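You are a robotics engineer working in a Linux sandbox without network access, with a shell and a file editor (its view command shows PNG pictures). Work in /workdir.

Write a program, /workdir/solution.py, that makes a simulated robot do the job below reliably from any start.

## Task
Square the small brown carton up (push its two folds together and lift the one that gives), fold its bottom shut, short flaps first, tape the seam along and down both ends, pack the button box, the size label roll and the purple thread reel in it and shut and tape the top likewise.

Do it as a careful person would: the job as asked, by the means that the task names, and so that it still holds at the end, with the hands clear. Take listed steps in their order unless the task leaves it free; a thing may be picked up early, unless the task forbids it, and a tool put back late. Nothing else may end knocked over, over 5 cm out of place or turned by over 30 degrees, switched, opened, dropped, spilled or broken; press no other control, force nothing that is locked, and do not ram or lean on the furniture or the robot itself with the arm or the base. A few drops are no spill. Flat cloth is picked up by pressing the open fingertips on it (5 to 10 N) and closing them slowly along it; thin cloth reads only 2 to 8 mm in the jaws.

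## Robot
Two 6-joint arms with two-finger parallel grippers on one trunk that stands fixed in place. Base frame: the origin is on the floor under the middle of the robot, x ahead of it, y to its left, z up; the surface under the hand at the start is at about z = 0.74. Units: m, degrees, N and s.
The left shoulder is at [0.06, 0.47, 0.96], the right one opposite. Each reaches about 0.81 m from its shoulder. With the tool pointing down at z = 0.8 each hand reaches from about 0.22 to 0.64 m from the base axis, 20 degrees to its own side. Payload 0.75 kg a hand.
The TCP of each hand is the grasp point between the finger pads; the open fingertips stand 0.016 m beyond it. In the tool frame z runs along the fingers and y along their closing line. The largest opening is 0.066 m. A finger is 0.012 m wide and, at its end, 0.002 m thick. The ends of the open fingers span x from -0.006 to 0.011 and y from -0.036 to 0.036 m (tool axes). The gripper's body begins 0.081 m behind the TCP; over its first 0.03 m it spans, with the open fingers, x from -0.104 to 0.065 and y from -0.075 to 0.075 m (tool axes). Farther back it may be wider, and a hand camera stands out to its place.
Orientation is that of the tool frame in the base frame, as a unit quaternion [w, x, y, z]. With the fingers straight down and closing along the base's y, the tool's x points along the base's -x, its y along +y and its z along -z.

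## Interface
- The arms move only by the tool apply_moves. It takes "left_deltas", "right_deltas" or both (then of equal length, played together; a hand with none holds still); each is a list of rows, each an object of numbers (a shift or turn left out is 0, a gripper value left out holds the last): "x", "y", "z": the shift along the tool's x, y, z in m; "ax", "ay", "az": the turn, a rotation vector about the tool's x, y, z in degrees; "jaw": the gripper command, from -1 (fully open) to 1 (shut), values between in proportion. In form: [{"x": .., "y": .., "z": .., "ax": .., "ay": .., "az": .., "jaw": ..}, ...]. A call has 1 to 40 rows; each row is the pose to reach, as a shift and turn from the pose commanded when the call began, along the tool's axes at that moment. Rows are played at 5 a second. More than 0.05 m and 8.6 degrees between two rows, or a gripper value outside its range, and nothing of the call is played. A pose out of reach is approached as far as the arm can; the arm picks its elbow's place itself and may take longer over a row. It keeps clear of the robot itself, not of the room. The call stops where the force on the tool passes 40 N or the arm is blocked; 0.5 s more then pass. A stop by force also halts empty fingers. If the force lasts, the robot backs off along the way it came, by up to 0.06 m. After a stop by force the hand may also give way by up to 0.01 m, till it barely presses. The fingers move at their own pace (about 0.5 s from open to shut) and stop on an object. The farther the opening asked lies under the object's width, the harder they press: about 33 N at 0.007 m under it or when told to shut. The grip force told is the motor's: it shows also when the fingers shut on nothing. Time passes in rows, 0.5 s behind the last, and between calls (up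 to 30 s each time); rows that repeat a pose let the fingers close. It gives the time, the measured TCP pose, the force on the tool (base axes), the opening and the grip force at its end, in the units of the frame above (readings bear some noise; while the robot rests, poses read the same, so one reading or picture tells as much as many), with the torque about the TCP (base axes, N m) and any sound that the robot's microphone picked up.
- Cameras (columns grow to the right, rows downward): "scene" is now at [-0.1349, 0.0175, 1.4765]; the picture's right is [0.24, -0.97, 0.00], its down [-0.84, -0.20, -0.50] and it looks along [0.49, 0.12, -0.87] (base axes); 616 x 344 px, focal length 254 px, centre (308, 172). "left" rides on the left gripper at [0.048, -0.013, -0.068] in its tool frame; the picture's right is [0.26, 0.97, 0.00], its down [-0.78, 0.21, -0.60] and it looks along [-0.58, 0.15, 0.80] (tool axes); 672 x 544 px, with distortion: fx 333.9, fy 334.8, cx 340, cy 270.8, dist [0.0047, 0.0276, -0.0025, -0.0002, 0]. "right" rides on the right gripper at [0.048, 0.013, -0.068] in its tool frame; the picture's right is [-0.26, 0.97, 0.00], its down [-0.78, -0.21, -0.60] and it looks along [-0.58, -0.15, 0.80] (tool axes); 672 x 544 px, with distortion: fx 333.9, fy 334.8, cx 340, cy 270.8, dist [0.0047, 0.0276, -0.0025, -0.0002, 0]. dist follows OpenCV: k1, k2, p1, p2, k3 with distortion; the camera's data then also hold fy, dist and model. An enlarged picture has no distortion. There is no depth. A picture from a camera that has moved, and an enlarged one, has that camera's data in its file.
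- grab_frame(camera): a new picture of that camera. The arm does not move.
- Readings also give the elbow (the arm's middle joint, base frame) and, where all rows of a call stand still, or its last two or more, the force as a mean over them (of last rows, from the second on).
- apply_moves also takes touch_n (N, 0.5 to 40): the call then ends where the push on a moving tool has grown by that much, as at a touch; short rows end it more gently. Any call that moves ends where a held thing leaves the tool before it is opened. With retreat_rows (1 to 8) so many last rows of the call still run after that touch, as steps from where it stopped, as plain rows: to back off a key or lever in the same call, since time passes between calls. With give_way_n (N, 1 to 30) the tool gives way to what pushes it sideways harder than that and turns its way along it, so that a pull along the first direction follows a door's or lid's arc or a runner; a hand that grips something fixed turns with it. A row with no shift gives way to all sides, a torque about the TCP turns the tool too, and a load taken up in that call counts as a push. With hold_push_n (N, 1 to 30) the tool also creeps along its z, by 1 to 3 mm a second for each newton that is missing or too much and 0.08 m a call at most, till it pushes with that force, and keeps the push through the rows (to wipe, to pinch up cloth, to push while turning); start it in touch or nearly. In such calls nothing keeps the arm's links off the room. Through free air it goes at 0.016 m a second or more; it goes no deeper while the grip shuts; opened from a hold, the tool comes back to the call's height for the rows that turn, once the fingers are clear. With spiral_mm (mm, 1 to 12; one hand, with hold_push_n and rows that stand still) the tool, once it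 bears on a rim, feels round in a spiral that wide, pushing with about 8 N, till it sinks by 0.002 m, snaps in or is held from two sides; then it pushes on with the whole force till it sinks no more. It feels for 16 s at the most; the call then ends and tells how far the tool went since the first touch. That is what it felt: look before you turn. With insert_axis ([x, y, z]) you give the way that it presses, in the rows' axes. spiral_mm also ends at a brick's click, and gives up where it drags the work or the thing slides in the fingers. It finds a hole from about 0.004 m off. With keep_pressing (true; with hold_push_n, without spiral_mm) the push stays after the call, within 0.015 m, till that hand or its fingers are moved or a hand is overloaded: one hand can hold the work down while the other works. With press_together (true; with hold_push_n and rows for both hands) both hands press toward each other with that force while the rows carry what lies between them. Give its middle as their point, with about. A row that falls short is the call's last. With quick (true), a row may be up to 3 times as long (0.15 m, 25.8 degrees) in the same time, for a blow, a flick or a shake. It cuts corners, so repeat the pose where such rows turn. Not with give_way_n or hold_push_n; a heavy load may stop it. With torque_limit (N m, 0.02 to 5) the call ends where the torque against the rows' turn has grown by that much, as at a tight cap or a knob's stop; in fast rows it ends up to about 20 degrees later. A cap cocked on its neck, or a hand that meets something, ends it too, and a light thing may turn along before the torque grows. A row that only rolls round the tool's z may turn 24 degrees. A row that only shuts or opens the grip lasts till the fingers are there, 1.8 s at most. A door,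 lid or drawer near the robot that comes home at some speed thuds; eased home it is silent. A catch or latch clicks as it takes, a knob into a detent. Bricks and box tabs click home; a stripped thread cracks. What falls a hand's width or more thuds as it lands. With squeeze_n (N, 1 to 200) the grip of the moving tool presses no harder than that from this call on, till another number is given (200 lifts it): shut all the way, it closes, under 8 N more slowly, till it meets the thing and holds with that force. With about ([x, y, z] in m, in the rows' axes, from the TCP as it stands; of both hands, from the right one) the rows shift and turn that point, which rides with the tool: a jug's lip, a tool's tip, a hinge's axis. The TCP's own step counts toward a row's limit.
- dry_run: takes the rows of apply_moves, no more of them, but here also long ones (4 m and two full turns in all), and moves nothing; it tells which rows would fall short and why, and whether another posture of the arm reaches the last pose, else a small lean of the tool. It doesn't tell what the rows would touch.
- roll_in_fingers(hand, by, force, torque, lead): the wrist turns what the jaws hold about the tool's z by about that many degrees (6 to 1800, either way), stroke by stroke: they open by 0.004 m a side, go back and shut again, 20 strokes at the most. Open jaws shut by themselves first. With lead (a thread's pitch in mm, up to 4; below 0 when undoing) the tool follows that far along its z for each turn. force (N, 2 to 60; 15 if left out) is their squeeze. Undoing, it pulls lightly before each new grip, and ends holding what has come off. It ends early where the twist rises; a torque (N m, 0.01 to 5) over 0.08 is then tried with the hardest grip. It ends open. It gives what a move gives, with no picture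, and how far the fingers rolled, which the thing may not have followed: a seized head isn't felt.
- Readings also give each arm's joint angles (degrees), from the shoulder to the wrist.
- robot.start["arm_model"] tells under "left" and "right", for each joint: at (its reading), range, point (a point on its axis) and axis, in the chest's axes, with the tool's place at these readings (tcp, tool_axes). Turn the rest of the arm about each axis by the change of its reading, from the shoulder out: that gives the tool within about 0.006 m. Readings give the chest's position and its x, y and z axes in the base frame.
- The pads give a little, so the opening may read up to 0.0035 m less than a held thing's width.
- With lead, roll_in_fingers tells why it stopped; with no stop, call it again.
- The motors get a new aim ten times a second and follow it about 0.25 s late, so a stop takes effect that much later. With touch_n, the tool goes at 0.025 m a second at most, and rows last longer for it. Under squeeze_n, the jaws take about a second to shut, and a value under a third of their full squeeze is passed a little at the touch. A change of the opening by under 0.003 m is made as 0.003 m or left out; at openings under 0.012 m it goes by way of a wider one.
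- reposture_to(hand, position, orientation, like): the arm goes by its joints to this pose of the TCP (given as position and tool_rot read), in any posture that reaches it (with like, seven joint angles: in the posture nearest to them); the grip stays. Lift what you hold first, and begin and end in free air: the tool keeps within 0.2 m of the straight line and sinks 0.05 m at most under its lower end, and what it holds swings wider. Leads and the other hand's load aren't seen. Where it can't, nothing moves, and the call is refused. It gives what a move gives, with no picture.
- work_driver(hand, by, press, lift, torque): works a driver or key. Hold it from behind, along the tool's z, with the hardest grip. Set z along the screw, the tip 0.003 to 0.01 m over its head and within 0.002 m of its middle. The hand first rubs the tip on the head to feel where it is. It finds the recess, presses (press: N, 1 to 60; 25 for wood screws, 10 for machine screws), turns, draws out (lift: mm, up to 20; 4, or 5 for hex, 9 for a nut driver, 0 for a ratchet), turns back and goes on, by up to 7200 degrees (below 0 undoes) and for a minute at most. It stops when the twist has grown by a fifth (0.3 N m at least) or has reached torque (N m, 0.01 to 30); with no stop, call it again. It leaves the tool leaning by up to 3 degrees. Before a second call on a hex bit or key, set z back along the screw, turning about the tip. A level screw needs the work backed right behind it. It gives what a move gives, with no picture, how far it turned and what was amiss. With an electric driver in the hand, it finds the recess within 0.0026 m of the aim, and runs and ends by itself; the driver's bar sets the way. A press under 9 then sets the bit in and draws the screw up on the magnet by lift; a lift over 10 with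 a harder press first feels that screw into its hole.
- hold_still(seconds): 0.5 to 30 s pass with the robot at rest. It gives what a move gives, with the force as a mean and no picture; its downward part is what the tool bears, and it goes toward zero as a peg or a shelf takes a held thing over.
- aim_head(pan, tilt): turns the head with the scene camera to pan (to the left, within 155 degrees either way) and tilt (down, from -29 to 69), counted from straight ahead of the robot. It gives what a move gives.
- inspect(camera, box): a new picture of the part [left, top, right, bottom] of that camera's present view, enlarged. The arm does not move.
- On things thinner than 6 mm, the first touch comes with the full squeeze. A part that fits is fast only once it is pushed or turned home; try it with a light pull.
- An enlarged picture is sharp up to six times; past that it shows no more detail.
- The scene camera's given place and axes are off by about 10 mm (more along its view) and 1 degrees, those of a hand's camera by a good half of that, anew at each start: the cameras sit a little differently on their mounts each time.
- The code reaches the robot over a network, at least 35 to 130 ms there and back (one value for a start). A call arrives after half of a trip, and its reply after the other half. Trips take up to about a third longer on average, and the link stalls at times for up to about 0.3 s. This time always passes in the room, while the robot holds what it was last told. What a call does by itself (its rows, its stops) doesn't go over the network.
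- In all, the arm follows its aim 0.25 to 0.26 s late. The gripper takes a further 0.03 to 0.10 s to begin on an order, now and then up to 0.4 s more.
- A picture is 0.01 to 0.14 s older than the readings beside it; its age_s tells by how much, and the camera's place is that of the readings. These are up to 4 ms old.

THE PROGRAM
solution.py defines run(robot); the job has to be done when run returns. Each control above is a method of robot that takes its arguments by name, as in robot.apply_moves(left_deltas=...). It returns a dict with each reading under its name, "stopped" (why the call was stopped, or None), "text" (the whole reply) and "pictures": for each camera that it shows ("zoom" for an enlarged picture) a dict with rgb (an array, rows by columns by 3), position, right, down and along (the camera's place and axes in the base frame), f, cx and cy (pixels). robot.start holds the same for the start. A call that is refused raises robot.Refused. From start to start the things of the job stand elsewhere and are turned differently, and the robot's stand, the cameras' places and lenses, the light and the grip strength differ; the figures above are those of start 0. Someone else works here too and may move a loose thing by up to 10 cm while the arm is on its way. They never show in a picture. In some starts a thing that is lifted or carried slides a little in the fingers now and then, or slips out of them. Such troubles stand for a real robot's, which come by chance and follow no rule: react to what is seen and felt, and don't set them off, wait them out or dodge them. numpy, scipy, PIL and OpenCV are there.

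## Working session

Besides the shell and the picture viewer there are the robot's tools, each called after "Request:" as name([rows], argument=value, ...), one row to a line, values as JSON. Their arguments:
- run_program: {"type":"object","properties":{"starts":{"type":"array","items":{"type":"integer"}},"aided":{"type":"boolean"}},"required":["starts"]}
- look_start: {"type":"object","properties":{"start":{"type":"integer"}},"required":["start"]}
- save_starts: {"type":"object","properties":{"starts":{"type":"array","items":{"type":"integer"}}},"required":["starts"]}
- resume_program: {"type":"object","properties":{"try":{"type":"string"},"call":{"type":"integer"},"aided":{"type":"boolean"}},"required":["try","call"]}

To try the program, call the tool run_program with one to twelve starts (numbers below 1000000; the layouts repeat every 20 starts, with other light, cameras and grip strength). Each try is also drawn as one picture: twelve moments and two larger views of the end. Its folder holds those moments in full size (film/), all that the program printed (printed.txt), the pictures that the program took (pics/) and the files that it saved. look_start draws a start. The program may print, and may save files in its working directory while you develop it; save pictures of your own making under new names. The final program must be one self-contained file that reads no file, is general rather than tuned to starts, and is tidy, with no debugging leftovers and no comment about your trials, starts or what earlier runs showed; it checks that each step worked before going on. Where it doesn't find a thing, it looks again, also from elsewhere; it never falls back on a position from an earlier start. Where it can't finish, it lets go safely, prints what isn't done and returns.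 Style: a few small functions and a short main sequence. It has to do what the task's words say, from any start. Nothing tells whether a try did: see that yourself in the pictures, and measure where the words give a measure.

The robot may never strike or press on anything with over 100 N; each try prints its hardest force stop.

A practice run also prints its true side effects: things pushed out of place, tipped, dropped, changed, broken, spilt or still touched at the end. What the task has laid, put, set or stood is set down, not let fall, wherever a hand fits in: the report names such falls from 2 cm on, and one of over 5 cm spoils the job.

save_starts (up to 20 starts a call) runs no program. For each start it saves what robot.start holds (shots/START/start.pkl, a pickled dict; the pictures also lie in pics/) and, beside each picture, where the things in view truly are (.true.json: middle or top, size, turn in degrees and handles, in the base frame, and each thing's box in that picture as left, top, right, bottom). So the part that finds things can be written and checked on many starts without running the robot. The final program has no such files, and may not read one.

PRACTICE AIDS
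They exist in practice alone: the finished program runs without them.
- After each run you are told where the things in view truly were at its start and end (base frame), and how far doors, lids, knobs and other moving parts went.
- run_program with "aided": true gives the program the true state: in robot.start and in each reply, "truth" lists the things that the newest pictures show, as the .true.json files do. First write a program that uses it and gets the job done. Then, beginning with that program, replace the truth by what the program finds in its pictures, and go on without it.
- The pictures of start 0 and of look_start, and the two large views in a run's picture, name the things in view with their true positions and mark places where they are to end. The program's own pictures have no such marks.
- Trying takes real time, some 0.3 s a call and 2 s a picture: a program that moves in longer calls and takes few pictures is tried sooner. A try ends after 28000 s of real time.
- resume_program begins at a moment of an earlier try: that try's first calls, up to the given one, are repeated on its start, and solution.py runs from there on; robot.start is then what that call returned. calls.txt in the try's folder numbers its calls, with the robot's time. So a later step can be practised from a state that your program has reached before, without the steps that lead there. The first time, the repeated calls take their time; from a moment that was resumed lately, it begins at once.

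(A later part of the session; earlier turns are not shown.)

```bash
cd /workdir && cat src/a_arm.py src/b_see.py
```

```text
"""Squares up a flat carton, tapes its bottom, packs three things in it and tapes it shut.

All poses are those of the fingertips, in the base frame: (position, tool axes, jaw opening).
The scene camera and the arms' joint offsets are calibrated against each other at the start.
"""
from contextlib import contextmanager, suppress
from dataclasses import dataclass, replace
from itertools import cycle, product

import cv2
import numpy as np
from scipy.optimize import least_squares, minimize
from scipy.spatial.transform import Rotation

X, Y, Z = np.eye(3)
TABLE = 0.74
DECK_EDGE, DECK_TOP = 0.176, 0.845
OPEN, SHUT = 0.066, 0.0
TCP_TO_TIP = 0.016


class Failed(Exception):
    """A step that could not be done."""


class Dropped(Failed):
    """What a hand was to carry has been missed or has slipped out of it."""


# ---------------------------------------------------------------- geometry

def sin(degrees):
    return np.sin(np.radians(degrees))


def cos(degrees):
    return np.cos(np.radians(degrees))


def norm(vector):
    return float(np.linalg.norm(vector))


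def unit(vector):
    return np.asarray(vector, float) / norm(vector)


def heading(yaw):
    return np.array([cos(yaw), sin(yaw), 0.0])


def yaw_of(vector):
    return float(np.degrees(np.arctan2(vector[1], vector[0])))


def wrap(angle, period=360):
    return (angle + period / 2) % period - period / 2


def at_height(point, z):
    return np.array([point[0], point[1], z], float)


def rot(axis, degrees):
    return Rotation.from_rotvec(unit(axis) * np.radians(degrees)).as_matrix()


def turn_between(first, second):
    """The rotation vector, in degrees and in the axes of the first, that leads to the second."""
    return np.degrees(Rotation.from_matrix(first.T @ second).as_rotvec())


def frame(fingers, closing):
    """Tool axes with the fingers along a direction and the closing line as near to another as can be."""
    z = unit(fingers)
    y = unit(closing - z * (z @ closing))
    return np.column_stack([np.cross(y, z), y, z])


def aim(yaw, pitch):
    """Tool axes with the fingers toward yaw, pitched down, the closing line level and the big camera on top."""
    return frame(cos(pitch) * heading(yaw) - sin(pitch) * Z, heading(yaw + 90))


def cuboid(xs, ys, zs):
    return np.array(list(product(xs, ys, zs)), float)


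def cylinder(radius, heights, x=0.0, y=0.0):
    return np.array([[x + radius * cos(a), y + radius * sin(a), z] for z in heights for a in range(0, 360, 15)])


# points on the open fingers, their rail, the small camera and the big one
HAND_HULL = np.vstack([*(cuboid(np.linspace(-1, 1, 3) * (0.005 + 0.4 * d), (-0.036 - d / 3, 0.036 + d / 3), (-d,)) for d in (0, 0.02, 0.04)),
                       cuboid((-0.028, 0.028), np.linspace(-0.075, 0.075, 7), (-0.097, -0.116)),
                       cuboid((0.065,), (-0.028, 0, 0.028), (-0.084, -0.116)),
                       cuboid((-0.11, -0.07), (-0.035, 0, 0.035), (-0.116, -0.156))])


# ---------------------------------------------------------------- arms

class Arm:
    """One arm: its kinematics, the pose that it is meant to have and the pose that it was last sent."""
    UPPER, FORE, HAND, KINK, REACH = 0.30594, 0.3, 0.21575, 11.25, 0.602
    LIMITS = np.array([[-175, 175], [-104, 100], [2, 178], [-175, 175], [8, 126], [-175, 175]], float)
    FRICTION = np.array([0.18, 0.62, 0.4, 0.2, 0.15, 0.22])
    DROOP = np.array([0, 0.5, 0, 0, 0, 0])
    ELBOW_FLEX = 3.5

    def __init__(self, rig, name):
        self.rig, self.name = rig, name
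        self.side = 1 if name == 'left' else -1
        self.shoulder = np.array([0.06, 0.47 * self.side, 0.96])
        self.offsets = np.zeros(6)
        self.hull, self.carrying, self.jaw = HAND_HULL, False, OPEN
        self.adopt()

    def links(self, q):
        """The level direction of the arm's plane, and the forearm's axes."""
        out = heading(-self.side * q[0])
        fore, across = sin(q[1] + q[2]) * out + cos(q[1] + q[2]) * Z, np.cross(Z, out)
        return out, np.column_stack([np.cross(across, fore), across, fore])

    def forward(self, q):
        out, fore = self.links(q)
        wrist = [-self.side * q[3], q[4], -self.side * q[5]]
        axes = fore @ Rotation.from_euler('ZYZ', wrist, degrees=True).as_matrix()
        elbow = self.shoulder + self.UPPER * (sin(q[1] + self.KINK) * out + cos(q[1] + self.KINK) * Z)
        return elbow + self.FORE * fore[:, 2] + self.HAND * axes[:, 2], axes

    def stretch(self, p, R):
        """The way from the shoulder to the wrist, its angle from upright, and how much farther the arm would reach."""
        d = p - self.HAND * R[:, 2] - self.shoulder
        slope = np.degrees(np.arccos(d[2] / norm(d)))
        return d, slope, min(self.REACH, (self.UPPER + self.FORE) * cos(max(0, slope - 81))) - norm(d)

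    def inverse(self, p, R, near=None):
        """Joint angles for a pose, or for the nearest one in reach; without near, the wrist is not flipped."""
        d, slope, spare = self.stretch(p, R)
        span = norm(d) + min(0, spare)
        upper, fore = (np.degrees(np.arccos((a * a + span * span - b * b) / (2 * a * span)))
                       for a, b in ((self.UPPER, self.FORE), (self.FORE, self.UPPER)))
        arm = [-self.side * yaw_of(d), slope - upper - self.KINK, upper + fore + self.KINK]
        M = self.links(arm)[1].T @ R
        q = np.array([*arm, -self.side * yaw_of(M[:, 2]), np.degrees(np.arccos(np.clip(M[2, 2], -1, 1))),
                      -self.side * yaw_of(M[2] * [-1, 1, 0])])
        if near is None:
            return q
        flipped = q * [1, 1, 1, 1, -1, 1] + [0, 0, 0, 180, 0, 180]
        return near + min((wrap(k - near) for k in (q, flipped)), key=norm)

    def error(self, q):
        """By how much the true joint angles exceed their readings."""
        out, fore = self.links(q)
        lever = out @ (self.FORE * fore[:, 2] + self.HAND * self.forward(q)[1][:, 2])
        return self.offsets + [0, 0, self.ELBOW_FLEX * (lever - 0.36), 0, 0, 0]

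    def margin(self, poses):
        """How easily a path is followed: the least room, in degrees or mm, to a joint limit or to full stretch."""
        q = np.degrees(np.unwrap(np.radians([self.inverse(p, R) for p, R, *_ in poses]), axis=0))
        spare = min(self.stretch(p, R)[2] for p, R, *_ in poses)
        return min((q - self.LIMITS[:, 0]).min(), (self.LIMITS[:, 1] - q).min(), 1000 * spare)

    def lowest(self, p, R):
        return p[2] + (self.hull @ R[2]).min()

    def deck_room(self, p, R):
        """How far the hand keeps off the robot's deck, as the robot itself reckons it."""
        q = self.inverse(p, R)
        p, R = self.forward(q - self.error(q))
        corners = p + self.hull @ R.T
        return np.maximum(corners[:, 0] - DECK_EDGE, corners[:, 2] - DECK_TOP).min()

    def reading(self, name):
        return self.rig.last[f'{self.name}_{name}']

    def read_joints(self):
        w, x, y, z = self.reading('tool_rot')
        R = Rotation.from_quat([x, y, z, w]).as_matrix()
        coarse = np.delete(self.reading('joint angles'), 2)
        return self.inverse(np.array(self.reading('position')) + TCP_TO_TIP * R[:, 2], R, coarse)

    def measured(self):
        """The pose that the hand truly has."""
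        q = self.read_joints()
        return self.forward(q + self.error(q))

    def where(self, point=(0, 0, 0)):
        p, R = self.measured()
        return p + R @ point

    def raw(self, q):
        """The TCP pose that the motors read at these motor angles."""
        p, R = self.forward(q)
        return p - TCP_TO_TIP * R[:, 2], R

    def adopt(self):
        """Takes the measured pose as the one meant, as the robot does after a stop."""
        q = self.read_joints()
        self.q, self.sent = q + self.error(q), self.raw(q)
        self.p, self.R = self.forward(self.q)
        self.bias, self.sliding, self.in_step = np.zeros(3), np.zeros(6), False

    def command(self, p, R, jaw):
        """Makes a pose the one meant and gives what to send for it, allowing for offsets, droop and friction."""
        q = self.inverse(p + self.bias, R, self.q)
        self.sliding = np.clip(self.sliding + (q - self.q) / 0.08, -1, 1)
        self.p, self.R, self.jaw, self.q = p, R, jaw, q
        motor = q - self.error(q) - self.DROOP + self.FRICTION * self.sliding
        motor[2] = max(motor[2], 18.0)
        return self.raw(motor)

    def row(self, start, pose, jaw):
        values = (*(start[1].T @ (pose[0] - start[0])), *turn_between(start[1], pose[1]), 1 - 2 * jaw / OPEN)
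        return dict(zip(('x', 'y', 'z', 'ax', 'ay', 'az', 'jaw'), map(float, values)))

    def move(self, p=None, R=None, jaw=None, **options):
        return self.rig.move({self: [(p, R, jaw)]}, **options)

    def shift(self, by, **options):
        return self.move(self.p + by, **options)

    def follow(self, path, **options):
        return self.rig.move({self: path}, **options)

    def creep(self, points):
        """Goes through points that lie close together, correcting its aim at each."""
        for p in points:
            self.move(p, step=0.003)
            self.bias = self.bias + 0.8 * (self.p - self.where())

    def feel(self):
        """Lowers the hand bit by bit till it sinks no more, and gives that height."""
        heights = []
        for step in [0.007] + 24 * [0.0035]:
            self.shift(-step * Z, step=0.004)
            heights.append(self.where()[2])
            if len(heights) > 2 and heights[-3] - heights[-1] < 0.0015:
                self.move(at_height(self.p, heights[-1]))
                return heights[-1]
        raise Failed('nothing was felt under the hand')

    def lower(self, p):
        """Goes down to a point or till it meets something; the joints' friction may feel the same, but not three times."""
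        for _ in range(3):
            if self.move(p, step=0.005, touch_n=15):
                return

    def grip(self, jaw):
        """Sets the opening, slowly."""
        self.hull, self.carrying = HAND_HULL, False
        for _ in range(3):
            width = min(self.reading('width'), OPEN)
            steps = max(1, int(abs(jaw - width) / 0.005))
            if self.follow([(None, None, float(w)) for w in np.linspace(width, jaw, steps + 1)[1:].clip(0, OPEN)]):
                return

    def take(self, least_width):
        """Shuts the fingers on something that is to be carried."""
        self.grip(SHUT)
        self.carrying = True
        if self.reading('width') < least_width:
            raise Dropped('the fingers shut on nothing')


def fill_in(arm, path):
    """The way points of a path, behind the arm's present pose, with what is left out kept from before."""
    poses = [(arm.p, arm.R, arm.jaw)]
    for point in path:
        point = tuple(point) + (None,) * (3 - len(point))
        poses.append(tuple(old if new is None else new for new, old in zip(point, poses[-1])))
    return poses


def subdivide(paths, step, turn):
    """Cuts the arms' paths alike into rows that shift and turn no more than step and turn."""
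    full = {arm: fill_in(arm, path) for arm, path in paths.items()}
    rows = {arm: [] for arm in paths}
    for k in range(len(next(iter(paths.values())))):
        legs = {arm: (poses[k + 1][0] - poses[k][0], turn_between(poses[k][1], poses[k + 1][1])) for arm, poses in full.items()}
        count = int(max(max(norm(d) / step, norm(r) / turn) for d, r in legs.values()) + 0.999) or 1
        for arm, (d, r) in legs.items():
            (p, R, _), jaw = full[arm][k], full[arm][k + 1][2]
            rows[arm] += [(p + d * t, R @ Rotation.from_rotvec(np.radians(r) * t).as_matrix(), jaw)
                          for t in np.arange(1, count + 1) / count]
    return rows


class Rig:
    """The robot: both arms, the scene camera and what was heard."""
    PARK = {'left': np.array([0.27, 0.36, 1.06]), 'right': np.array([0.27, -0.54, 1.06])}

    def __init__(self, robot):
        self.robot, self.last, self.heard = robot, robot.start, ''
        self.left, self.right = Arm(self, 'left'), Arm(self, 'right')
        self.camera_error, self.colour_gain, self.scene = np.zeros(6), np.ones(3), robot.start['pictures']['scene']
        self.carton = self.gun = self.gun_home = self.grip = self.aside = self.goods = self.spot = self.back = None

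    def call(self, name, **arguments):
        reply = getattr(self.robot, name)(**arguments)
        if 'left_position' in reply:
            self.last = reply
        self.heard += str(reply.get('heard') or '')
        return reply

    def wait(self, seconds):
        self.call('hold_still', seconds=seconds)

    def move(self, paths, step=0.03, turn=5.5, **options):
        """Plays {arm: [pose, ...]} for one arm or both together; tells whether it ran to its end."""
        rows = subdivide(paths, step, turn)
        for first in range(0, len(next(iter(rows.values()))), 28):
            deltas = {}
            for arm, poses in rows.items():
                start = arm.sent
                deltas[f'{arm.name}_deltas'] = []
                for p, R, jaw in poses[first:first + 28]:
                    arm.sent = arm.command(p, R, jaw)
                    deltas[f'{arm.name}_deltas'].append(arm.row(start, arm.sent, jaw))
            reply = self.call('apply_moves', **deltas, **options)
            if reply['stopped'] or 'out of reach' in reply['text']:
                for arm in rows:
                    arm.adopt()
                if 'held thing' in str(reply['stopped']) and any(arm.carrying for arm in rows):
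                    raise Dropped('something slipped out of the fingers')
                return False
        return True

    def settle(self, *arms, point=(0, 0, 0), within=0.0015):
        """Corrects the aim of hands in free air till they stand where they are meant to."""
        for _ in range(4):
            misses = {arm: arm.p + arm.R @ point - arm.where(point) for arm in arms}
            misses = {arm: miss for arm, miss in misses.items() if norm(miss) > within}
            if not misses:
                return
            for arm, miss in misses.items():
                arm.bias = arm.bias + 0.8 * miss * min(1, 0.015 / norm(miss))
            self.move({arm: [()] for arm in misses})

    def travel(self, goals):
        """Goes by the joints to {arm: pose} through free air, no lower than the lower end."""
        ends = {arm: arm.inverse(*goal[:2]) for arm, goal in goals.items()}
        count = 1 + int(max(np.abs(q - arm.q).max() for arm, q in ends.items()) / 4)
        paths = {}
        for arm, q in ends.items():
            poses = [arm.forward(k) for k in np.linspace(arm.q, q, count + 1)]
            floor = min(arm.lowest(*poses[0]), arm.lowest(*poses[-1]))
            paths[arm] = [(p + max(0, floor - arm.lowest(p, R)) * Z, R, *goals[arm][2:]) for p, R in poses[1:]]
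            arm.bias = np.zeros(3)
        if not self.move(paths):
            raise Failed('an arm was held up on its way')

    def park(self, *arms, clear=0.99):
< truncated lines 354-439 >
...ound(self, pixels, z):
        """The points at a height that these pixels show."""
        rays = (np.asarray(pixels) - self.middle) / self.f @ self.axes[:2] + self.axes[2]
        return self.origin + rays * (z - self.origin[2]) / rays[..., 2:]

    def outline(self, solids):
        """The mask of the pixels that some convex solids, given by their corners, cover."""
        mask = np.zeros(self.val.shape, np.uint8)
        for corners in solids:
            cv2.fillConvexPoly(mask, cv2.convexHull((16 * self.project(corners)).astype(np.int32)), 1, cv2.LINE_8, 4)
        return mask

    def hide(self, solid):
        """Counts what lies within a solid's outline as part of the robot."""
        hidden = self.outline([solid]) > 0
        self.robot, self.white = self.robot | hidden, self.white & ~hidden

    def votes(self, mask):
        """1 for a pixel of the mask, 0 where the robot may hide it, else -1."""
        return np.where(mask, 1, np.where(self.robot, 0, -1)).astype(np.float32)

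    def support(self, solids, votes):
        mask = self.outline(solids)
        return cv2.mean(votes, mask)[0] * cv2.countNonZero(mask)

    def share(self, solids, mask):
        """The part of the solids' outline that the mask fills, of all that the robot does not hide."""
        shown = (self.outline(solids) > 0) & (mask | ~self.robot)
        return float((mask & shown).sum() / max(1, shown.sum()))

    def blobs(self, mask, least_area, z):
        """The patches of a mask that are no smaller than an area in m2, as points at a height, the largest first."""
        count, labels, stats, _ = cv2.connectedComponentsWithStats(cv2.medianBlur(mask.astype(np.uint8), 3))
        areas = stats[:, cv2.CC_STAT_AREA] * ((self.origin[2] - z) / self.axes[2, 2] / self.f) ** 2
        return [self.ground(np.argwhere(labels == k)[:, ::-1], z) for k in np.argsort(-areas) if k and areas[k] > least_area]


def climb(score, start, steps, rounds=5):
    """The parameters of the nearest peak of a score, by a pattern search with shrinking steps."""
    x, steps = np.array(start, float), np.array(steps, float)
    best = score(x)
    for _ in range(rounds):
        for _ in range(25):
            before = x
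            for change in (*np.diag(steps), *np.diag(-steps), None):
                trial = 2 * x - before if change is None else x + change
                value = score(trial)
                if value > best:
                    x, best = trial, value
            if x is before:
                break
        steps /= 2
    return x


def slide(score, start, steps):
    """Like climb, for a score whose peak is a slanting ridge."""
    x = np.zeros(len(start))
    for size in (1, 0.5, -0.3):
        simplex = x + size * np.vstack([0 * x, np.eye(len(x))])
        x = minimize(lambda k: -score(start + k * steps), x, method='Nelder-Mead',
                     options={'initial_simplex': simplex, 'xatol': 0.03, 'fatol': np.inf}).x
    return start + x * steps


def placed(solids, x, y, yaw=0.0):
    turn = rot(Z, yaw).T
    return [corners @ turn + [x, y, TABLE] for corners in solids]


def long_axis(points):
    """The yaw of the longer side of the least rectangle round some points."""
    _, (a, b), angle = cv2.minAreaRect(np.float32(points[:, :2] * 1000))
    return angle if a > b else angle + 90

# the carton, hinge to hinge
LENGTH, WIDTH, HEIGHT, FLAP, BOARD = 0.19, 0.129, 0.096, 0.066, 0.0035
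EDGE = HEIGHT / 2 + FLAP
RIM_ON_FLAPS, RIM_ON_BOTTOM = TABLE + FLAP + HEIGHT, TABLE + BOARD + HEIGHT
# the walls spring back till the short flaps stop them
WALL_ANGLE = {RIM_ON_FLAPS: 87.5, RIM_ON_BOTTOM: 92.5}


def lying_carton(opening=2.0, tilt=0.0):
    """The carton's boards as it lies: x from its left fold, opened by an angle and tilted about that fold."""
    front, side = (size * np.array([cos(a), 0, sin(a)]) for size, a in ((LENGTH, tilt), (WIDTH, tilt + opening)))
    solids = []
    for start, along, upper in ((0 * X, front, -1), (front, side, -1), (0 * X, side, 1), (side, front, 1)):
        axes = np.array([unit(along), Y, upper * np.cross(unit(along), Y)])
        reach = EDGE if along is front else EDGE - 0.004
        for inset, half in ((0, HEIGHT / 2), (0.003, reach)):
            solids.append(start + BOARD * Z + cuboid((inset, norm(along) - inset), (-half, half), (0, BOARD)) @ axes)
    return solids


@dataclass
class Flat:
    """The lying carton: the middle of its left fold, the yaw toward its right fold, and how far it is opened and tilted."""
    fold: np.ndarray
    yaw: float
    opening: float = 2.0
    tilt: float = 0.0

    @property
    def axes(self):
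        return heading(self.yaw), heading(self.yaw + 90)

    def point(self, along, across=0.0, up=0.0):
        return self.fold + rot(Z, self.yaw) @ [along, across, up]

    def solids(self):
        return placed(lying_carton(self.opening, self.tilt), *self.fold[:2], self.yaw)


def fit_flat(view, guess, lifted=False):
    def model(k):
        return Flat(at_height(k, TABLE), *k[2:])

    votes = view.votes(view.card & ~view.tape)
    start, steps = [*guess.fold[:2], guess.yaw, guess.opening, guess.tilt], [0.008, 0.008, 2, 4, 2]
    size = 5 if lifted else 3
    return model(climb(lambda k: view.support(model(k).solids(), votes), start[:size], steps[:size]))


def find_flat(view):
    """The flat carton in a picture, or None."""
    for points in view.blobs(view.card & ~view.tape, 0.02, TABLE + 0.008):
        yaw = wrap(long_axis(points) + 90, 180) - 90
        flat = fit_flat(view, Flat(points.mean(0) - (LENGTH + WIDTH) / 2 * heading(yaw), yaw))
        if view.share(flat.solids(), view.card) > 0.9:
            return flat
    return None


@dataclass
class Box:
    """The standing carton: its middle on the table, the yaw of its seam, the angle between its walls,
    the height of its rim, and how far its upper flaps are folded in (the right or near one first)."""
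    middle: np.ndarray
    yaw: float
    angle: float = 90.0
    rim: float = RIM_ON_FLAPS
    long_flaps: tuple = (0.0, 0.0)
    short_flaps: tuple = (0.0, 0.0)

    @property
    def axes(self):
        return heading(self.yaw), heading(self.yaw + 90)

    def point(self, along, across=0.0, above_rim=0.0):
        return at_height(self.middle, self.rim) + rot(Z, self.yaw) @ [along, across, above_rim]

    def with_flap(self, kind, side, fold):
        return replace(self, **{kind: tuple(fold if k == side else old for k, old in zip((-1, 1), getattr(self, kind)))})

    def corner(self, along, across, outset=BOARD / 2):
        """The top corner on the side that two signs give."""
        return self.point(along * LENGTH / 2, across * (BOARD / 2 + outset)) + across * WIDTH / 2 * heading(self.yaw + self.angle) \
            + along * outset * heading(self.yaw + self.angle - 90)

    def wall(self, along, across):
        """The middle of the flap hinge on the side that one sign gives, and the direction into the carton there."""
        if along:
            return self.point(along * LENGTH / 2, 0, -0.004), -along * heading(self.yaw + self.angle - 90)
        return self.point(0, across * BOARD / 2) + across * WIDTH / 2 * heading(self.yaw + self.angle), -across * self.axes[1]

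    def solids(self):
        corners = [self.corner(*signs, 0) for signs in product((-1, 1), repeat=2)]
        solids = [np.array(corners + [at_height(c, TABLE) for c in corners])]
        for side, long, short in zip((-1, 1), self.long_flaps, self.short_flaps):
            for ends, inward, fold, drop in (([self.corner(k, side, 0) for k in (-1, 1)], self.yaw + 90, long, 0),
                                             ([self.corner(side, k, 0) for k in (-1, 1)], self.yaw + self.angle - 90, short, 0.004)):
                hinge = np.array(ends) + 0.004 * unit(ends[1] - ends[0]) * [[1], [-1]] - drop * Z
                solids.append(np.vstack([hinge, hinge + FLAP * (cos(fold) * Z - sin(fold) * side * heading(inward))]))
        return solids


def box_votes(view):
    """Votes for the standing carton; they count little next to white, for the leaflet's pictures are of the same brown."""
    near_white = cv2.distanceTransform(np.uint8(~view.white), cv2.DIST_L2, 3) < 0.025 * view.f
    return view.votes(view.card) * np.where(near_white & view.card, 0.3, 1).astype(np.float32) - view.white


def fit_box(view, votes, guess, free=None):
    """Fits the carton's place and yaw and, if named as free, its 'angle' or its 'long_flaps'."""
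    def model(k):
        more = {'angle': k[-1], 'long_flaps': tuple(k[3:])}
        return replace(guess, middle=at_height(k, TABLE), yaw=k[2], **({free: more[free]} if free else {}))

    start = np.hstack([guess.middle[:2], guess.yaw, getattr(guess, free) if free else []])
    return model(slide(lambda k: view.support(model(k).solids(), votes), start, np.array([0.012, 0.012, 5, 8, 8])[:len(start)]))


FINGERS = np.vstack([cuboid((-0.004, 0.004), (-0.001, 0.001), (0,)), cuboid((-0.021, 0.021), (-0.014, 0.014), (-0.04,))])


def find_fingertip(view, p, R, within):
    """The pixel of the shut fingertips that are expected at a pose, or None."""
    scale = view.f / ((p - view.origin) @ view.axes[2])
    size, pad = int(0.022 * scale), int(within * scale)
    expected = view.project(p)
    x, y = np.round(expected).astype(int)
    if not (size <= x < view.val.shape[1] - size and size <= y < view.val.shape[0] - size):
        return None
    wedge = view.outline([p + FINGERS @ R.T])[y - size:y + size + 1, x - size:x + size + 1] > 0
    disc = np.hypot(*np.mgrid[-size:size + 1, -size:size + 1]) <= size
    template = np.float32(disc * np.where(wedge, 1, -1) / disc.sum())
    dark = np.pad(np.float32(2 * np.clip((0.42 - view.val) / 0.16, 0, 1) * (view.sat < 0.45) - 1), pad)
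    match = cv2.matchTemplate(dark[y - size:y + size + 2 * pad + 1, x - size:x + size + 2 * pad + 1], template, cv2.TM_CCORR)
    _, best, _, place = cv2.minMaxLoc(match)
    return expected + place - pad if best > 0.75 else None


@dataclass
class Thing:
    """A loose thing: its size and parts (each with its colour and the colour that it covers) in its usual posture
    and, if it may topple, in its other one; its place on the carton's floor; and how it was last seen."""
    name: str
    postures: list
    slot: tuple = None
    middle: np.ndarray = None
    yaw: float = 0.0
    toppled: bool = False

    @property
    def size(self):
        return self.postures[self.toppled][0]

    @property
    def parts(self):
        return self.postures[self.toppled][1]

    @property
    def round(self):
        return self.size[0] == self.size[1]

    def point(self, along=0.0, across=0.0, up=0.0):
        return self.middle + rot(Z, self.yaw) @ [along, across, up]

    def gap(self, points):
        """How near some points come to it."""
        x, y, z = np.abs((points - self.middle) @ rot(Z, self.yaw)).T
        beside = np.hypot(x, y) - self.size[0] / 2 if self.round else np.maximum(x - self.size[0] / 2, y - self.size[1] / 2)
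        return np.maximum(beside, z - self.size[2]).min()


def reel():
    parts = [(cylinder(0.0205, (0.004, 0.056)), 'purple', None), (cylinder(0.022, (0.055, 0.058)), 'pale', 'purple')]
    lying = [(cylinder(0.0205, (-0.025, 0.025))[:, ::-1] + 0.022 * Z, 'purple', None)]
    return Thing('the thread reel', [((0.044, 0.044, 0.058), parts), ((0.058, 0.044, 0.03), lying)], (0.017, -0.031))


def label_roll():
    parts = [(cylinder(0.0115, (0.03,)), 'amber', 'white'), (cylinder(0.025, (0, 0.03)), 'white', None)]
    return Thing('the label roll', [((0.05, 0.05, 0.03), parts)], (0.034, 0.031))


def button_box():
    parts = [(cuboid((-0.0375, 0.0375), (-0.024, 0.024), (0, 0.032)), 'blue', None),
             (cuboid((-0.031, 0.031), (-0.018, 0.018), (0.032,)), 'white', 'blue')]
    return Thing('the button box', [((0.075, 0.048, 0.032), parts)], (-0.036, 0.02))


def tape_gun():
    parts = [(cuboid((-0.06, 0.067), (-0.009, 0.009), (0.013, 0.045)), 'red', None),
             (cylinder(0.0505, (0.004, 0.054), 0.128, 0.0275), 'tape', None),
             (cylinder(0.036, (0.053,), 0.128, 0.0275), 'red', 'tape')]
    handle, tape_roll = ((solid - [0, 0, 0.029]) @ (rot(Y, -21) @ rot(X, -90)).T + 0.031 * Z for solid, _, _ in parts[:2])
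    on_edge = [(tape_roll, 'tape', 'red'), (handle, 'red', None)]
    return Thing('the tape gun', [((0.12, 0.022, 0.047), parts), ((0.12, 0.036, 0.15), on_edge)])


def stands_out(view, solids):
    """Whether something lies wholly in the picture and is no print, with white paper all round it."""
    inside = view.outline(solids)
    return view.holds(solids[0]) and view.white[cv2.dilate(inside, np.ones((13, 13))) > inside].mean() < 0.65


def fit_parts(view, parts):
    """How well a picture shows a thing's parts where it shows them best, and the x, y and yaw there."""
    def score(k):
        return sum(view.support([solid], vote) for solid, vote in zip(placed(solids, *k), votes))

    def agreement(k):
        masks = [view.outline([solid]) > 0 for solid in placed(solids, *k)]
        covered = sum((mask for mask, part in zip(masks, parts) if part[2]), 0 * masks[0]) > 0
        shown = [mask if under else mask & ~covered for mask, (_, _, under) in zip(masks, parts)]
        return min((mask & view.masks[part[1]]).sum() / max(1, mask.sum()) for mask, part in zip(shown, parts))

    votes = [view.votes(view.masks[colour]) - (view.votes(view.masks[under]) if under else 0) for _, colour, under in parts]
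    solids = [solid for solid, _, _ in parts]
    first, fits = solids[0].mean(0), []
    for points in view.blobs(view.masks[parts[0][1]], 1.2e-4, TABLE + first[2])[:12]:
        for yaw in wrap(long_axis(points), 180) + np.arange(0, 360, 90):
            fits.append(climb(score, [*(points.mean(0) - rot(Z, yaw) @ first)[:2], yaw], [0.005, 0.005, 4]))
    return max(((agreement(k), *k) for k in fits if stands_out(view, placed(solids, *k))), default=(0, 0, 0, 0))


def find_thing(view, thing):
    """Notes where a picture shows the thing, and whether it has toppled; tells whether it shows it at all."""
    fits = [fit_parts(view, parts) for _, parts in thing.postures]
    toppled = bool(fits[-1][0] > max(0.55, fits[0][0] + 0.15))
    agreement, x, y, yaw = fits[toppled]
    if agreement > LEAST_AGREEMENT:
        thing.middle, thing.yaw, thing.toppled = np.array([x, y, TABLE]), yaw, toppled
    return agreement > LEAST_AGREEMENT


def leaflet_front(view, carton):
    """The x of the foot of the leaflet that stands behind the carton's middle, or else a safe guess."""
    for points in view.blobs(cv2.morphologyEx(np.uint8(view.white), cv2.MORPH_OPEN, np.ones((4, 4))), 0.01, TABLE):
        bands = np.round(points[:, 1] / 0.02)
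        front = float(np.percentile([points[bands == k, 0].min() for k in np.unique(bands)], 25))
        if front > carton[0] + 0.08 and abs(points[:, 1].mean() - carton[1]) < 0.25:
            return front
    return carton[0] + 0.17
```

```bash
cd /workdir && sed -n 345,400p src/a_arm.py; sed -n 1,95p src/b_see.py
```

```text
        for arm, q in ends.items():
            poses = [arm.forward(k) for k in np.linspace(arm.q, q, count + 1)]
            floor = min(arm.lowest(*poses[0]), arm.lowest(*poses[-1]))
            paths[arm] = [(p + max(0, floor - arm.lowest(p, R)) * Z, R, *goals[arm][2:]) for p, R in poses[1:]]
            arm.bias = np.zeros(3)
        if not self.move(paths):
            raise Failed('an arm was held up on its way')

    def park(self, *arms, clear=0.99):
        """Lifts the hands to a clear height and takes them out of the camera's view."""
        self.move({arm: [(arm.p + max(0, min(0.14, clear - arm.lowest(arm.p, arm.R))) * Z,)] for arm in arms})
        self.travel({arm: (self.PARK[arm.name], aim(-40 * arm.side, 75)) for arm in arms})
        for arm in arms:
            if not arm.in_step:
                x, y, z, w = map(float, Rotation.from_matrix(arm.sent[1]).as_quat())
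                self.call('reposture_to', hand=arm.name, position=arm.sent[0].tolist(), orientation=[w, x, y, z],
                          like=np.insert(arm.q, 2, 0).tolist())
                arm.in_step = True

    def withdraw(self):
        """Lets go of whatever is held and parks the hands."""
        for arm in (self.right, self.left):
            if arm.carrying:
                arm.grip(OPEN)
            if norm(arm.p - self.PARK[arm.name]) > 0.02:
                self.park(arm)

    @contextmanager
    def attempt(self):
        """A piece of work that is given up where its thing slips away; the hands are parked after it."""
        with suppress(Dropped):
            yield
        self.withdraw()

    def turn_head(self, pan):
        """Turns the head, and with it the camera's error."""
        self.call('aim_head', pan=pan, tilt=52)
        pictures = self.scene, self.call('grab_frame', camera='scene')['pictures']['scene']
        before, after = (np.array([picture[k] for k in ('right', 'down', 'along')]) for picture in pictures)
        self.scene, self.camera_error = pictures[1], (self.camera_error.reshape(2, 3) @ before.T @ after).ravel()

    def overview(self, pan):
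        self.turn_head(pan)
        return self.look(at_height(0.56 * heading(pan) - 0.1 * X, TABLE), 0.5)

    def look(self, point, half_width):
        """An enlarged picture of the scene round a point."""
        whole = View(self.scene, self.camera_error, self.colour_gain)
        half = whole.f * half_width / norm(point - whole.origin) * np.array([1, 0.56])
        middle = np.clip(whole.project(point), half, whole.val.shape[::-1] - half)
        box = [int(k) for k in (*(middle - half), *(middle + half))]
        return View(self.call('inspect', camera='scene', box=box)['pictures']['zoom'], self.camera_error, self.colour_gain)


# ---------------------------------------------------------------- seeing

CARD_COLOUR = np.array([180.0, 143.0, 98.0])
LEAST_AGREEMENT = 0.45


class View:
    """A picture with its camera put right and its colours balanced on the carton's brown."""

    def __init__(self, picture, camera_error, colour_gain):
        self.picture = picture
        self.f, self.middle = picture['f'], np.array([picture['cx'], picture['cy']]) - 0.5
        self.place(camera_error)
        self.rgb = cv2.GaussianBlur(np.asarray(picture['rgb'], np.float32), (0, 0), 1.0) * np.float32(colour_gain)
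        self.hue, self.sat, self.val = cv2.split(cv2.cvtColor(self.rgb / 255, cv2.COLOR_RGB2HSV))
        self.tape = self.colour(15, 36, 0.62) & (self.val > 0.25)
        self.card = self.colour(18, 42, 0.33) & (self.val > 0.12)
        self.white = (self.sat < 0.3) & (self.val > 0.5) & (self.rgb[..., 0] > np.maximum(0.9 * self.rgb[..., 1], 0.95 * self.rgb[..., 2]))
        amber = self.colour(34, 62, 0.4) & (self.val > 0.4)
        self.masks = {'tape': self.tape, 'white': self.white, 'amber': amber, 'red': self.colour(-20, 13, 0.5),
                      'pale': self.white | self.colour(34, 70, 0.2), 'blue': self.colour(200, 240, 0.4),
                      'purple': self.colour(255, 325, 0.3)}
        self.table = self.colour(180, 240, 0.07) & (self.sat < 0.38) & (self.val > 0.2)
        self.robot = ~self.card & ((self.val < 0.14) | (self.val < 0.28) & (self.sat < 0.45) | (self.val < 0.42) & (self.sat < 0.12))

    def place(self, camera_error):
        self.origin = np.array(self.picture['position']) + camera_error[:3]
        self.axes = Rotation.from_rotvec(camera_error[3:]).apply([self.picture[k] for k in ('right', 'down', 'along')])

    def colour(self, low_hue, high_hue, least_saturation):
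        return ((self.hue - low_hue) % 360 < high_hue - low_hue) & (self.sat > least_saturation)

    def project(self, points):
        local = (points - self.origin) @ self.axes.T
        return self.middle + self.f * local[..., :2] / local[..., 2:]

    def holds(self, points):
        """Whether all the points lie within the picture."""
        return bool((np.abs(self.project(points) / self.val.shape[::-1] - 0.5) < 0.5).all())

    def ground(self, pixels, z):
        """The points at a height that these pixels show."""
        rays = (np.asarray(pixels) - self.middle) / self.f @ self.axes[:2] + self.axes[2]
        return self.origin + rays * (z - self.origin[2]) / rays[..., 2:]

    def outline(self, solids):
        """The mask of the pixels that some convex solids, given by their corners, cover."""
        mask = np.zeros(self.val.shape, np.uint8)
        for corners in solids:
            cv2.fillConvexPoly(mask, cv2.convexHull((16 * self.project(corners)).astype(np.int32)), 1, cv2.LINE_8, 4)
        return mask

    def hide(self, solid):
        """Counts what lies within a solid's outline as part of the robot."""
        hidden = self.outline([solid]) > 0
        self.robot, self.white = self.robot | hidden, self.white & ~hidden

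    def votes(self, mask):
        """1 for a pixel of the mask, 0 where the robot may hide it, else -1."""
        return np.where(mask, 1, np.where(self.robot, 0, -1)).astype(np.float32)

    def support(self, solids, votes):
        mask = self.outline(solids)
        return cv2.mean(votes, mask)[0] * cv2.countNonZero(mask)

    def share(self, solids, mask):
        """The part of the solids' outline that the mask fills, of all that the robot does not hide."""
        shown = (self.outline(solids) > 0) & (mask | ~self.robot)
        return float((mask & shown).sum() / max(1, shown.sum()))

    def blobs(self, mask, least_area, z):
        """The patches of a mask that are no smaller than an area in m2, as points at a height, the largest first."""
        count, labels, stats, _ = cv2.connectedComponentsWithStats(cv2.medianBlur(mask.astype(np.uint8), 3))
        areas = stats[:, cv2.CC_STAT_AREA] * ((self.origin[2] - z) / self.axes[2, 2] / self.f) ** 2
        return [self.ground(np.argwhere(labels == k)[:, ::-1], z) for k in np.argsort(-areas) if k and areas[k] > least_area]


def climb(score, start, steps, rounds=5):
    """The parameters of the nearest peak of a score, by a pattern search with shrinking steps."""
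    x, steps = np.array(start, float), np.array(steps, float)
    best = score(x)
    for _ in range(rounds):
        for _ in range(25):
            before = x
            for change in (*np.diag(steps), *np.diag(-steps), None):
                trial = 2 * x - before if change is None else x + change
                value = score(trial)
                if value > best:
                    x, best = trial, value
            if x is before:
                break
        steps /= 2
    return x
```

```bash
cd /workdir && cat src/c_cal.py; cat t/ident2.py; ls runs/097_start113 runs/097_start113/pics | head -80; cat runs/097_start113/printed.txt | tail -20
```

```text
# ---------------------------------------------------------------- calibration

# fingertip position, yaw and pitch of the left hand, then of the right one
CALIBRATION_POSES = [((0.35, 0.08, 0.89), -90, 12, (0.33, -0.31, 0.89), 90, 12),
                     ((0.39, -0.03, 0.89), -90, 25, (0.37, -0.32, 0.88), 62, 25),
                     ((0.33, -0.05, 0.84), -90, 45, (0.43, -0.18, 0.84), 90, 40),
                     ((0.40, 0.00, 0.84), -120, 55, (0.30, -0.15, 0.83), 120, 55),
                     ((0.42, 0.07, 0.85), -120, 60, (0.39, -0.14, 0.83), 145, 55),
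                     ((0.27, 0.07, 0.90), -120, 55, (0.37, -0.31, 0.90), 150, 70),
                     ((0.27, 0.06, 0.94), -150, 12, (0.26, -0.24, 0.97), 150, 55),
                     ((0.43, 0.22, 0.86), -70, 50, (0.47, -0.43, 0.87), 60, 50),
                     ((0.38, 0.34, 0.88), -80, 55, (0.42, -0.58, 0.86), 65, 55)]
CAMERA_SPREAD = [0.013, 0.01, 0.013, 0.018, 0.018, 0.018]
JOINT_SPREAD = [1.5, 0.8, 1.0, 4.0, 1.5]
PANS = (-15, -35, 10)


def survey(rig):
    """Parks the arms, balances the colours and finds the flat carton, turning the head if need be."""
    rig.park(rig.left, rig.right)
    for pan in PANS:
        view = rig.overview(pan)
        for points in view.blobs(view.colour(20, 44, 0.28) & (view.val > 0.3), 0.03, TABLE)[:3]:
            columns, rows = np.round(view.project(points)).astype(int).T
            rig.colour_gain = CARD_COLOUR / np.median(view.rgb[rows, columns], axis=0)
            rig.carton = find_flat(View(view.picture, rig.camera_error, rig.colour_gain))
            if rig.carton:
                return
        rig.colour_gain = np.ones(3)
    raise Failed('the carton was not found')


def fold_pixels(view, flat):
    """The pixels of the flat carton's two folds; their true distance tells how far off the camera is."""
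    solids, votes = lying_carton(), view.votes(view.card & ~view.tape)
    x, y, yaw, stretch, _ = climb(lambda k: view.support(placed([s * [k[3], k[4], 1] for s in solids], *k[:3]), votes),
                                  [*flat.fold[:2], flat.yaw, 1, 1], [0.004, 0.004, 1, 0.012, 0.012])
    return view.project(np.array([x, y, TABLE + 0.007]) + np.outer([0, stretch * (LENGTH + WIDTH)], heading(yaw)))


def fit_calibration(rig, shots, within, ruler):
    """Fits the camera's error and the joint offsets to the fingertips that lie near where they are expected."""
    def apply(k):
        rig.camera_error, rig.left.offsets[:5], rig.right.offsets[:5] = k[:6], k[6:11], k[11:]
        for view in [ruler[0]] + [shot[0] for shot in shots]:
            view.place(rig.camera_error)

    def misses(k):
        apply(k * spread)
        tips = [(view.project(arm.forward(q + arm.error(q))[0]) - pixel) / view.f / 0.0015 for view, arm, q, pixel in seen]
        length = norm(np.diff(ruler[0].ground(ruler[1], TABLE + 0.007), axis=0))
        return np.concatenate([*tips, [(length - LENGTH - WIDTH) / 0.0015]])

    def softened(k):
        miss = misses(k)
        return np.concatenate([np.sign(miss) * np.sqrt(4 * np.log1p(miss ** 2 / 4)), k])

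    spread = np.array(CAMERA_SPREAD + 2 * JOINT_SPREAD)
    seen = [(view, arm, q, find_fingertip(view, *arm.forward(q + arm.error(q)), within)) for view, arm, q in shots]
    seen = [shot for shot in seen if shot[3] is not None]
    rough = least_squares(lambda k: np.concatenate([misses(k) / 3, k]), np.zeros(16), loss='soft_l1').x
    miss = misses(least_squares(softened, rough).x)[:-1].reshape(-1, 2)
    return [arm for (_, arm, _, _), m in zip(seen, miss) if norm(m) < 3]


def calibrate(rig):
    """Shows the fingertips to the camera in several postures, so that hands and pictures agree."""
    view = rig.look(rig.carton.point(0.16), 0.28)
    ruler, shots = (view, fold_pixels(view, fit_flat(view, rig.carton))), []
    for nudge in (0 * Y, 0.03 * X - 0.04 * Y):
        for poses in CALIBRATION_POSES:
            goals = {arm: (nudge + p, aim(yaw, pitch), SHUT) for arm, (p, yaw, pitch) in ((rig.left, poses[:3]), (rig.right, poses[3:]))}
            rig.travel(goals)
            shots += [(rig.look(arm.p, 0.24), arm, arm.read_joints()) for arm in goals]
        rig.park(rig.left, rig.right, clear=0)
        fit_calibration(rig, shots, 0.06, ruler)
        agreed = fit_calibration(rig, shots, 0.012, ruler)
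        if min(agreed.count(rig.left), agreed.count(rig.right)) >= 6:
            return
    raise Failed('the camera does not show the fingertips')


def locate(rig, thing):
    """Finds a thing where it was last seen, or else anywhere on the table, turning the head if need be."""
    if thing.middle is not None and find_thing(rig.look(thing.middle, 0.3), thing):
        return
    for pan in PANS:
        if find_thing(rig.overview(pan), thing):
            find_thing(rig.look(thing.middle, 0.3), thing)
            rig.turn_head(PANS[0])
            return
    raise Failed(f'{thing.name} was not found')


def has_moved(rig, thing):
    """A last look at a thing, past the hand that is about to take it."""
    agreement, x, y, _ = fit_parts(rig.look(thing.middle, 0.3), thing.parts)
    return agreement > LEAST_AGREEMENT and norm(thing.middle[:2] - [x, y]) > 0.012


def see_flat(rig):
    """The flat carton as it lies now."""
    flat = find_flat(rig.look(rig.carton.point(0.16), 0.3)) or find_flat(rig.overview(PANS[0]))
    if not flat:
        raise Failed('the carton was lost from sight')
    rig.carton = flat
    return flat


def see_lifted(rig, flat):
    """The lying carton, which may be opened or tilted."""
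    view = rig.look(flat.point(0.16, 0, 0.05), 0.3)
    votes = view.votes(view.card & ~view.tape)
    fits = [fit_flat(view, replace(flat, opening=opening, tilt=tilt), lifted=True) for opening, tilt in ((48, 0), (22, 0), (2, 15))]
    return max(fits, key=lambda fit: view.support(fit.solids(), votes))


def see_box(rig, free=None):
    """The standing carton as it is now; it is sought farther round if it is not where it was."""
    for reach, half_width in ((0.03, 0.36), (0.12, 0.5)):
        old, view = rig.carton, rig.look(rig.carton.point(0, 0, -0.03), half_width)
        view.hide(rig.right.where() + cuboid(*[(-0.04, 0.04)] * 3))
        votes, shifts = box_votes(view), np.arange(-reach, reach + 0.01, 0.03)

        def support(box):
            return view.support(box.solids(), votes)

        guesses = [max((replace(old, middle=old.middle + [x, y, 0], yaw=old.yaw + turn) for x, y in product(shifts, shifts)), key=support)
                   for turn in (0, -15, 15, -35, 35)]
        box = max((fit_box(view, votes, guess, free) for guess in guesses), key=support)
        if view.share(box.solids(), view.card) > 0.85:
            rig.carton = box
            return box
    raise Failed('the carton was lost from sight')


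def find_everything(rig):
    view = rig.overview(PANS[0])
    rig.back = leaflet_front(view, see_flat(rig).point(0.16))
    rig.gun, rig.goods = tape_gun(), [button_box(), reel(), label_roll()]
    for thing in [rig.gun] + rig.goods:
        find_thing(view, thing)
        locate(rig, thing)
import sys; sys.path.insert(0,'/workdir')
from lib import *
import os
exec(open('/workdir/t/ident3.py').read().split('def job')[0])
ims=[]
for a in sys.argv[2:]:
    pre,n=a.split(':'); n=int(n)
    run=sorted(glob.glob('/workdir/runs/%s*'%pre))[0]; R=reads(run); T=open(run+'/trace.txt').read().split('\n')
    looks=[int(l.split()[0][1:]) for l in T if ' look' in l]
    files=sorted(glob.glob(run+'/pics/*_zoom.png'), key=lambda f:int(os.path.basename(f).split('_')[0]))[-len(looks):]
    r=R[n]; view=m.View(load(files[looks.index(n)]), r[3], r[4]); th=getattr(m,sys.argv[1])()
    C=sorted(cands(view,th.parts))[::-1][:8]; print(n,np.round(C[::4],2).tolist())
    im=None
    for c in C: im=draw(view,m.placed([s for s,_,_ in th.parts],*c[1:4]),im=im)
    ims.append(im)
    mk=np.zeros_like(im)
    for (_,col,_),c in zip(th.parts,((0,128,255),(255,255,255),(0,0,255))): mk[view.masks[col]]=c
    ims.append(mk)
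grid(ims,2)
runs/097_start113:
calls.txt
ck.txt
film
film.png
log.txt
pics
printed.txt
reads.pkl
solution.py
trace.txt

runs/097_start113/pics:
000_left.json
000_left.png
000_right.json
000_right.png
000_scene.json
000_scene.png
007_scene.json
007_scene.png
008_zoom.json
008_zoom.png
009_zoom.json
009_zoom.png
013_zoom.json
013_zoom.png
014_zoom.json
014_zoom.png
016_zoom.json
016_zoom.png
017_zoom.json
017_zoom.png
020_zoom.json
020_zoom.png
021_zoom.json
021_zoom.png
023_zoom.json
023_zoom.png
024_zoom.json
024_zoom.png
027_zoom.json
027_zoom.png
028_zoom.json
028_zoom.png
030_zoom.json
030_zoom.png
031_zoom.json
031_zoom.png
034_zoom.json
034_zoom.png
035_zoom.json
035_zoom.png
037_zoom.json
037_zoom.png
038_zoom.json
038_zoom.png
041_zoom.json
041_zoom.png
042_zoom.json
042_zoom.png
047_scene.json
047_scene.png
048_zoom.json
048_zoom.png
049_zoom.json
049_zoom.png
050_zoom.json
050_zoom.png
052_scene.json
052_scene.png
053_zoom.json
053_zoom.png
055_scene.json
055_scene.png
056_zoom.json
056_zoom.png
058_scene.json
058_scene.png
059_zoom.json
```

```bash
cd /workdir && tail -22 runs/097_start113/trace.txt | cut -c1-160; cat t/ident3.py; python3 t/ident2.py button_box 097_start113:$(grep ' look' runs/097_start113/trace.txt | tail -3 | head -1 | awk '{print substr($1,2)}')
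```

```text
#32 t38 look396<calibrate829
#33 t38 look396<calibrate829
#34 t40 travel350<calibrate828 |L (378 340 877) e(-2 0 -3) F(9 0 -4) w0 |R (418 -579 856) e(-2 1 -4) F(-4 5 2) w0
#35 t40 look396<calibrate829
#36 t40 look396<calibrate829
#37 t41 park355<calibrate830 |L (377 340 877) e(-3 0 -3) F(8 -2 -4) w0 |R (417 -579 856) e(-3 1 -4) F(-4 4 1) w0
#38 t46 travel350<park356 |L (267 362 1058) e(-3 2 -2) F(1 2 -6) w0 |R (267 -539 1058) e(-3 1 -2) F(4 -3 2) w0
#39 t49 turn_head381<overview387
#40 t49 turn_head382<overview387
#41 t49 look396<overview388
#42 t49 look396<see_flat858
#43 t49 look396<locate840
#44 t52 turn_head381<overview387
#45 t52 turn_head382<overview387
#46 t52 look396<overview388
#47 t53 turn_head381<overview387
#48 t53 turn_head382<overview387
#49 t53 look396<overview388
#50 t55 turn_head381<overview387
#51 t55 turn_head382<overview387
#52 t55 look396<overview388
#53 t56 wait307
"""true and false scores of each thing in all locate pictures"""
import sys; sys.path.insert(0,'/workdir')
from lib import *
import os
from multiprocessing import Pool
m=module()
N={'the thread reel': 'purple thread reel', 'the label roll': 'size label roll', 'the button box': 'button box', 'the tape gun': 'red tape gun'}
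src=open('/tmp/sol_cat.py').read(); a=src.index('def fit_parts'); b=src.index('def find_thing')
body=src[a:b]; k=body.index('    return max(((agreement'); g=dict(vars(m))
def ring(view,solids):
    i=view.outline(solids); return view.white[cv2.dilate(i,np.ones((13,13)))>i].mean()
g['ring']=ring
exec(body[:k]+'    return [(agreement(k), *k, ring(view, placed(solids, *k))) for k in fits if stands_out(view, placed(solids, *k))]\n',g); cands=g['fit_parts']
def job(run):
    R=reads(run); T=open(run+'/trace.txt').read().split('\n')
    looks=[(int(l.split()[0][1:]),l.split()[2]) for l in T if ' look' in l]
    files=sorted(glob.glob(run+'/pics/*_zoom.png'), key=lambda f:int(os.path.basename(f).split('_')[0]))[-len(looks):]
    L=[(n,f) for (n,w),f in zip(looks,files) if n>30 and ('locate' in w or 'overview' in w)][:7]
    out=[]
    for n,f in L:
        if n>100: continue
        r=R[n]; view=m.View(load(f), r[3], r[4]); truth=R[n][1]
        for th in (m.tape_gun(), m.button_box(), m.reel(), m.label_roll()):
            t=truth.get(N[th.name])
            if not t: continue
            c=np.array(t['handles'][0] if 'handles' in t else t['centre'])
            C=cands(view, th.parts)
            inside=view.holds(c+m.cuboid((-.07,.07),(-.07,.07),(0,)))
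            good=max([k[0] for k in C if np.hypot(*(np.array(k[1:3])-c[:2]))<0.03],default=0) if inside else None
            bad=max([k for k in C if np.hypot(*(np.array(k[1:3])-c[:2]))>0.06],default=(0,0,0))
            out.append((th.name,good,bad,os.path.basename(run),n,max([k[4] for k in C if np.hypot(*(np.array(k[1:3])-c[:2]))<0.015 and k[0]>0.45],default=0),min([k[4] for k in C if np.hypot(*(np.array(k[1:3])-c[:2]))>0.06 and k[0]>0.28],default=1)))
    return out
runs=[r for pre in sys.argv[1:] for r in sorted(glob.glob('/workdir/runs/%s*'%pre)) if os.path.exists(r+'/trace.txt')]
with Pool(4) as p: O=sum(p.map(job,runs),[])
for name in N:
    G=sorted((round(o[1],2),o[3][:3]+o[3][9:],o[4]) for o in O if o[0]==name and o[1] is not None); B=sorted(((round(o[2][0],2),int(o[2][1]*1000),int(o[2][2]*1000),o[3][:3]+o[3][9:],o[4]) for o in O if o[0]==name),reverse=True)
    f=lambda L:' '.join('/'.join(map(str,x)) for x in L)
    print(name,len(G),'median',G[len(G)//2][0],'low',f(G[:4]),'\n   false',f(B[:4]))
    print('   ring true max',np.round(sorted(o[5] for o in O if o[0]==name)[-4:],2),'false min',np.round(sorted(o[6] for o in O if o[0]==name)[:4],2))
46 [[0.11, 0.58, 0.01, 164.6, 0.0], [0.06, 0.46, 0.28, 197.26, 0.19]]
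```

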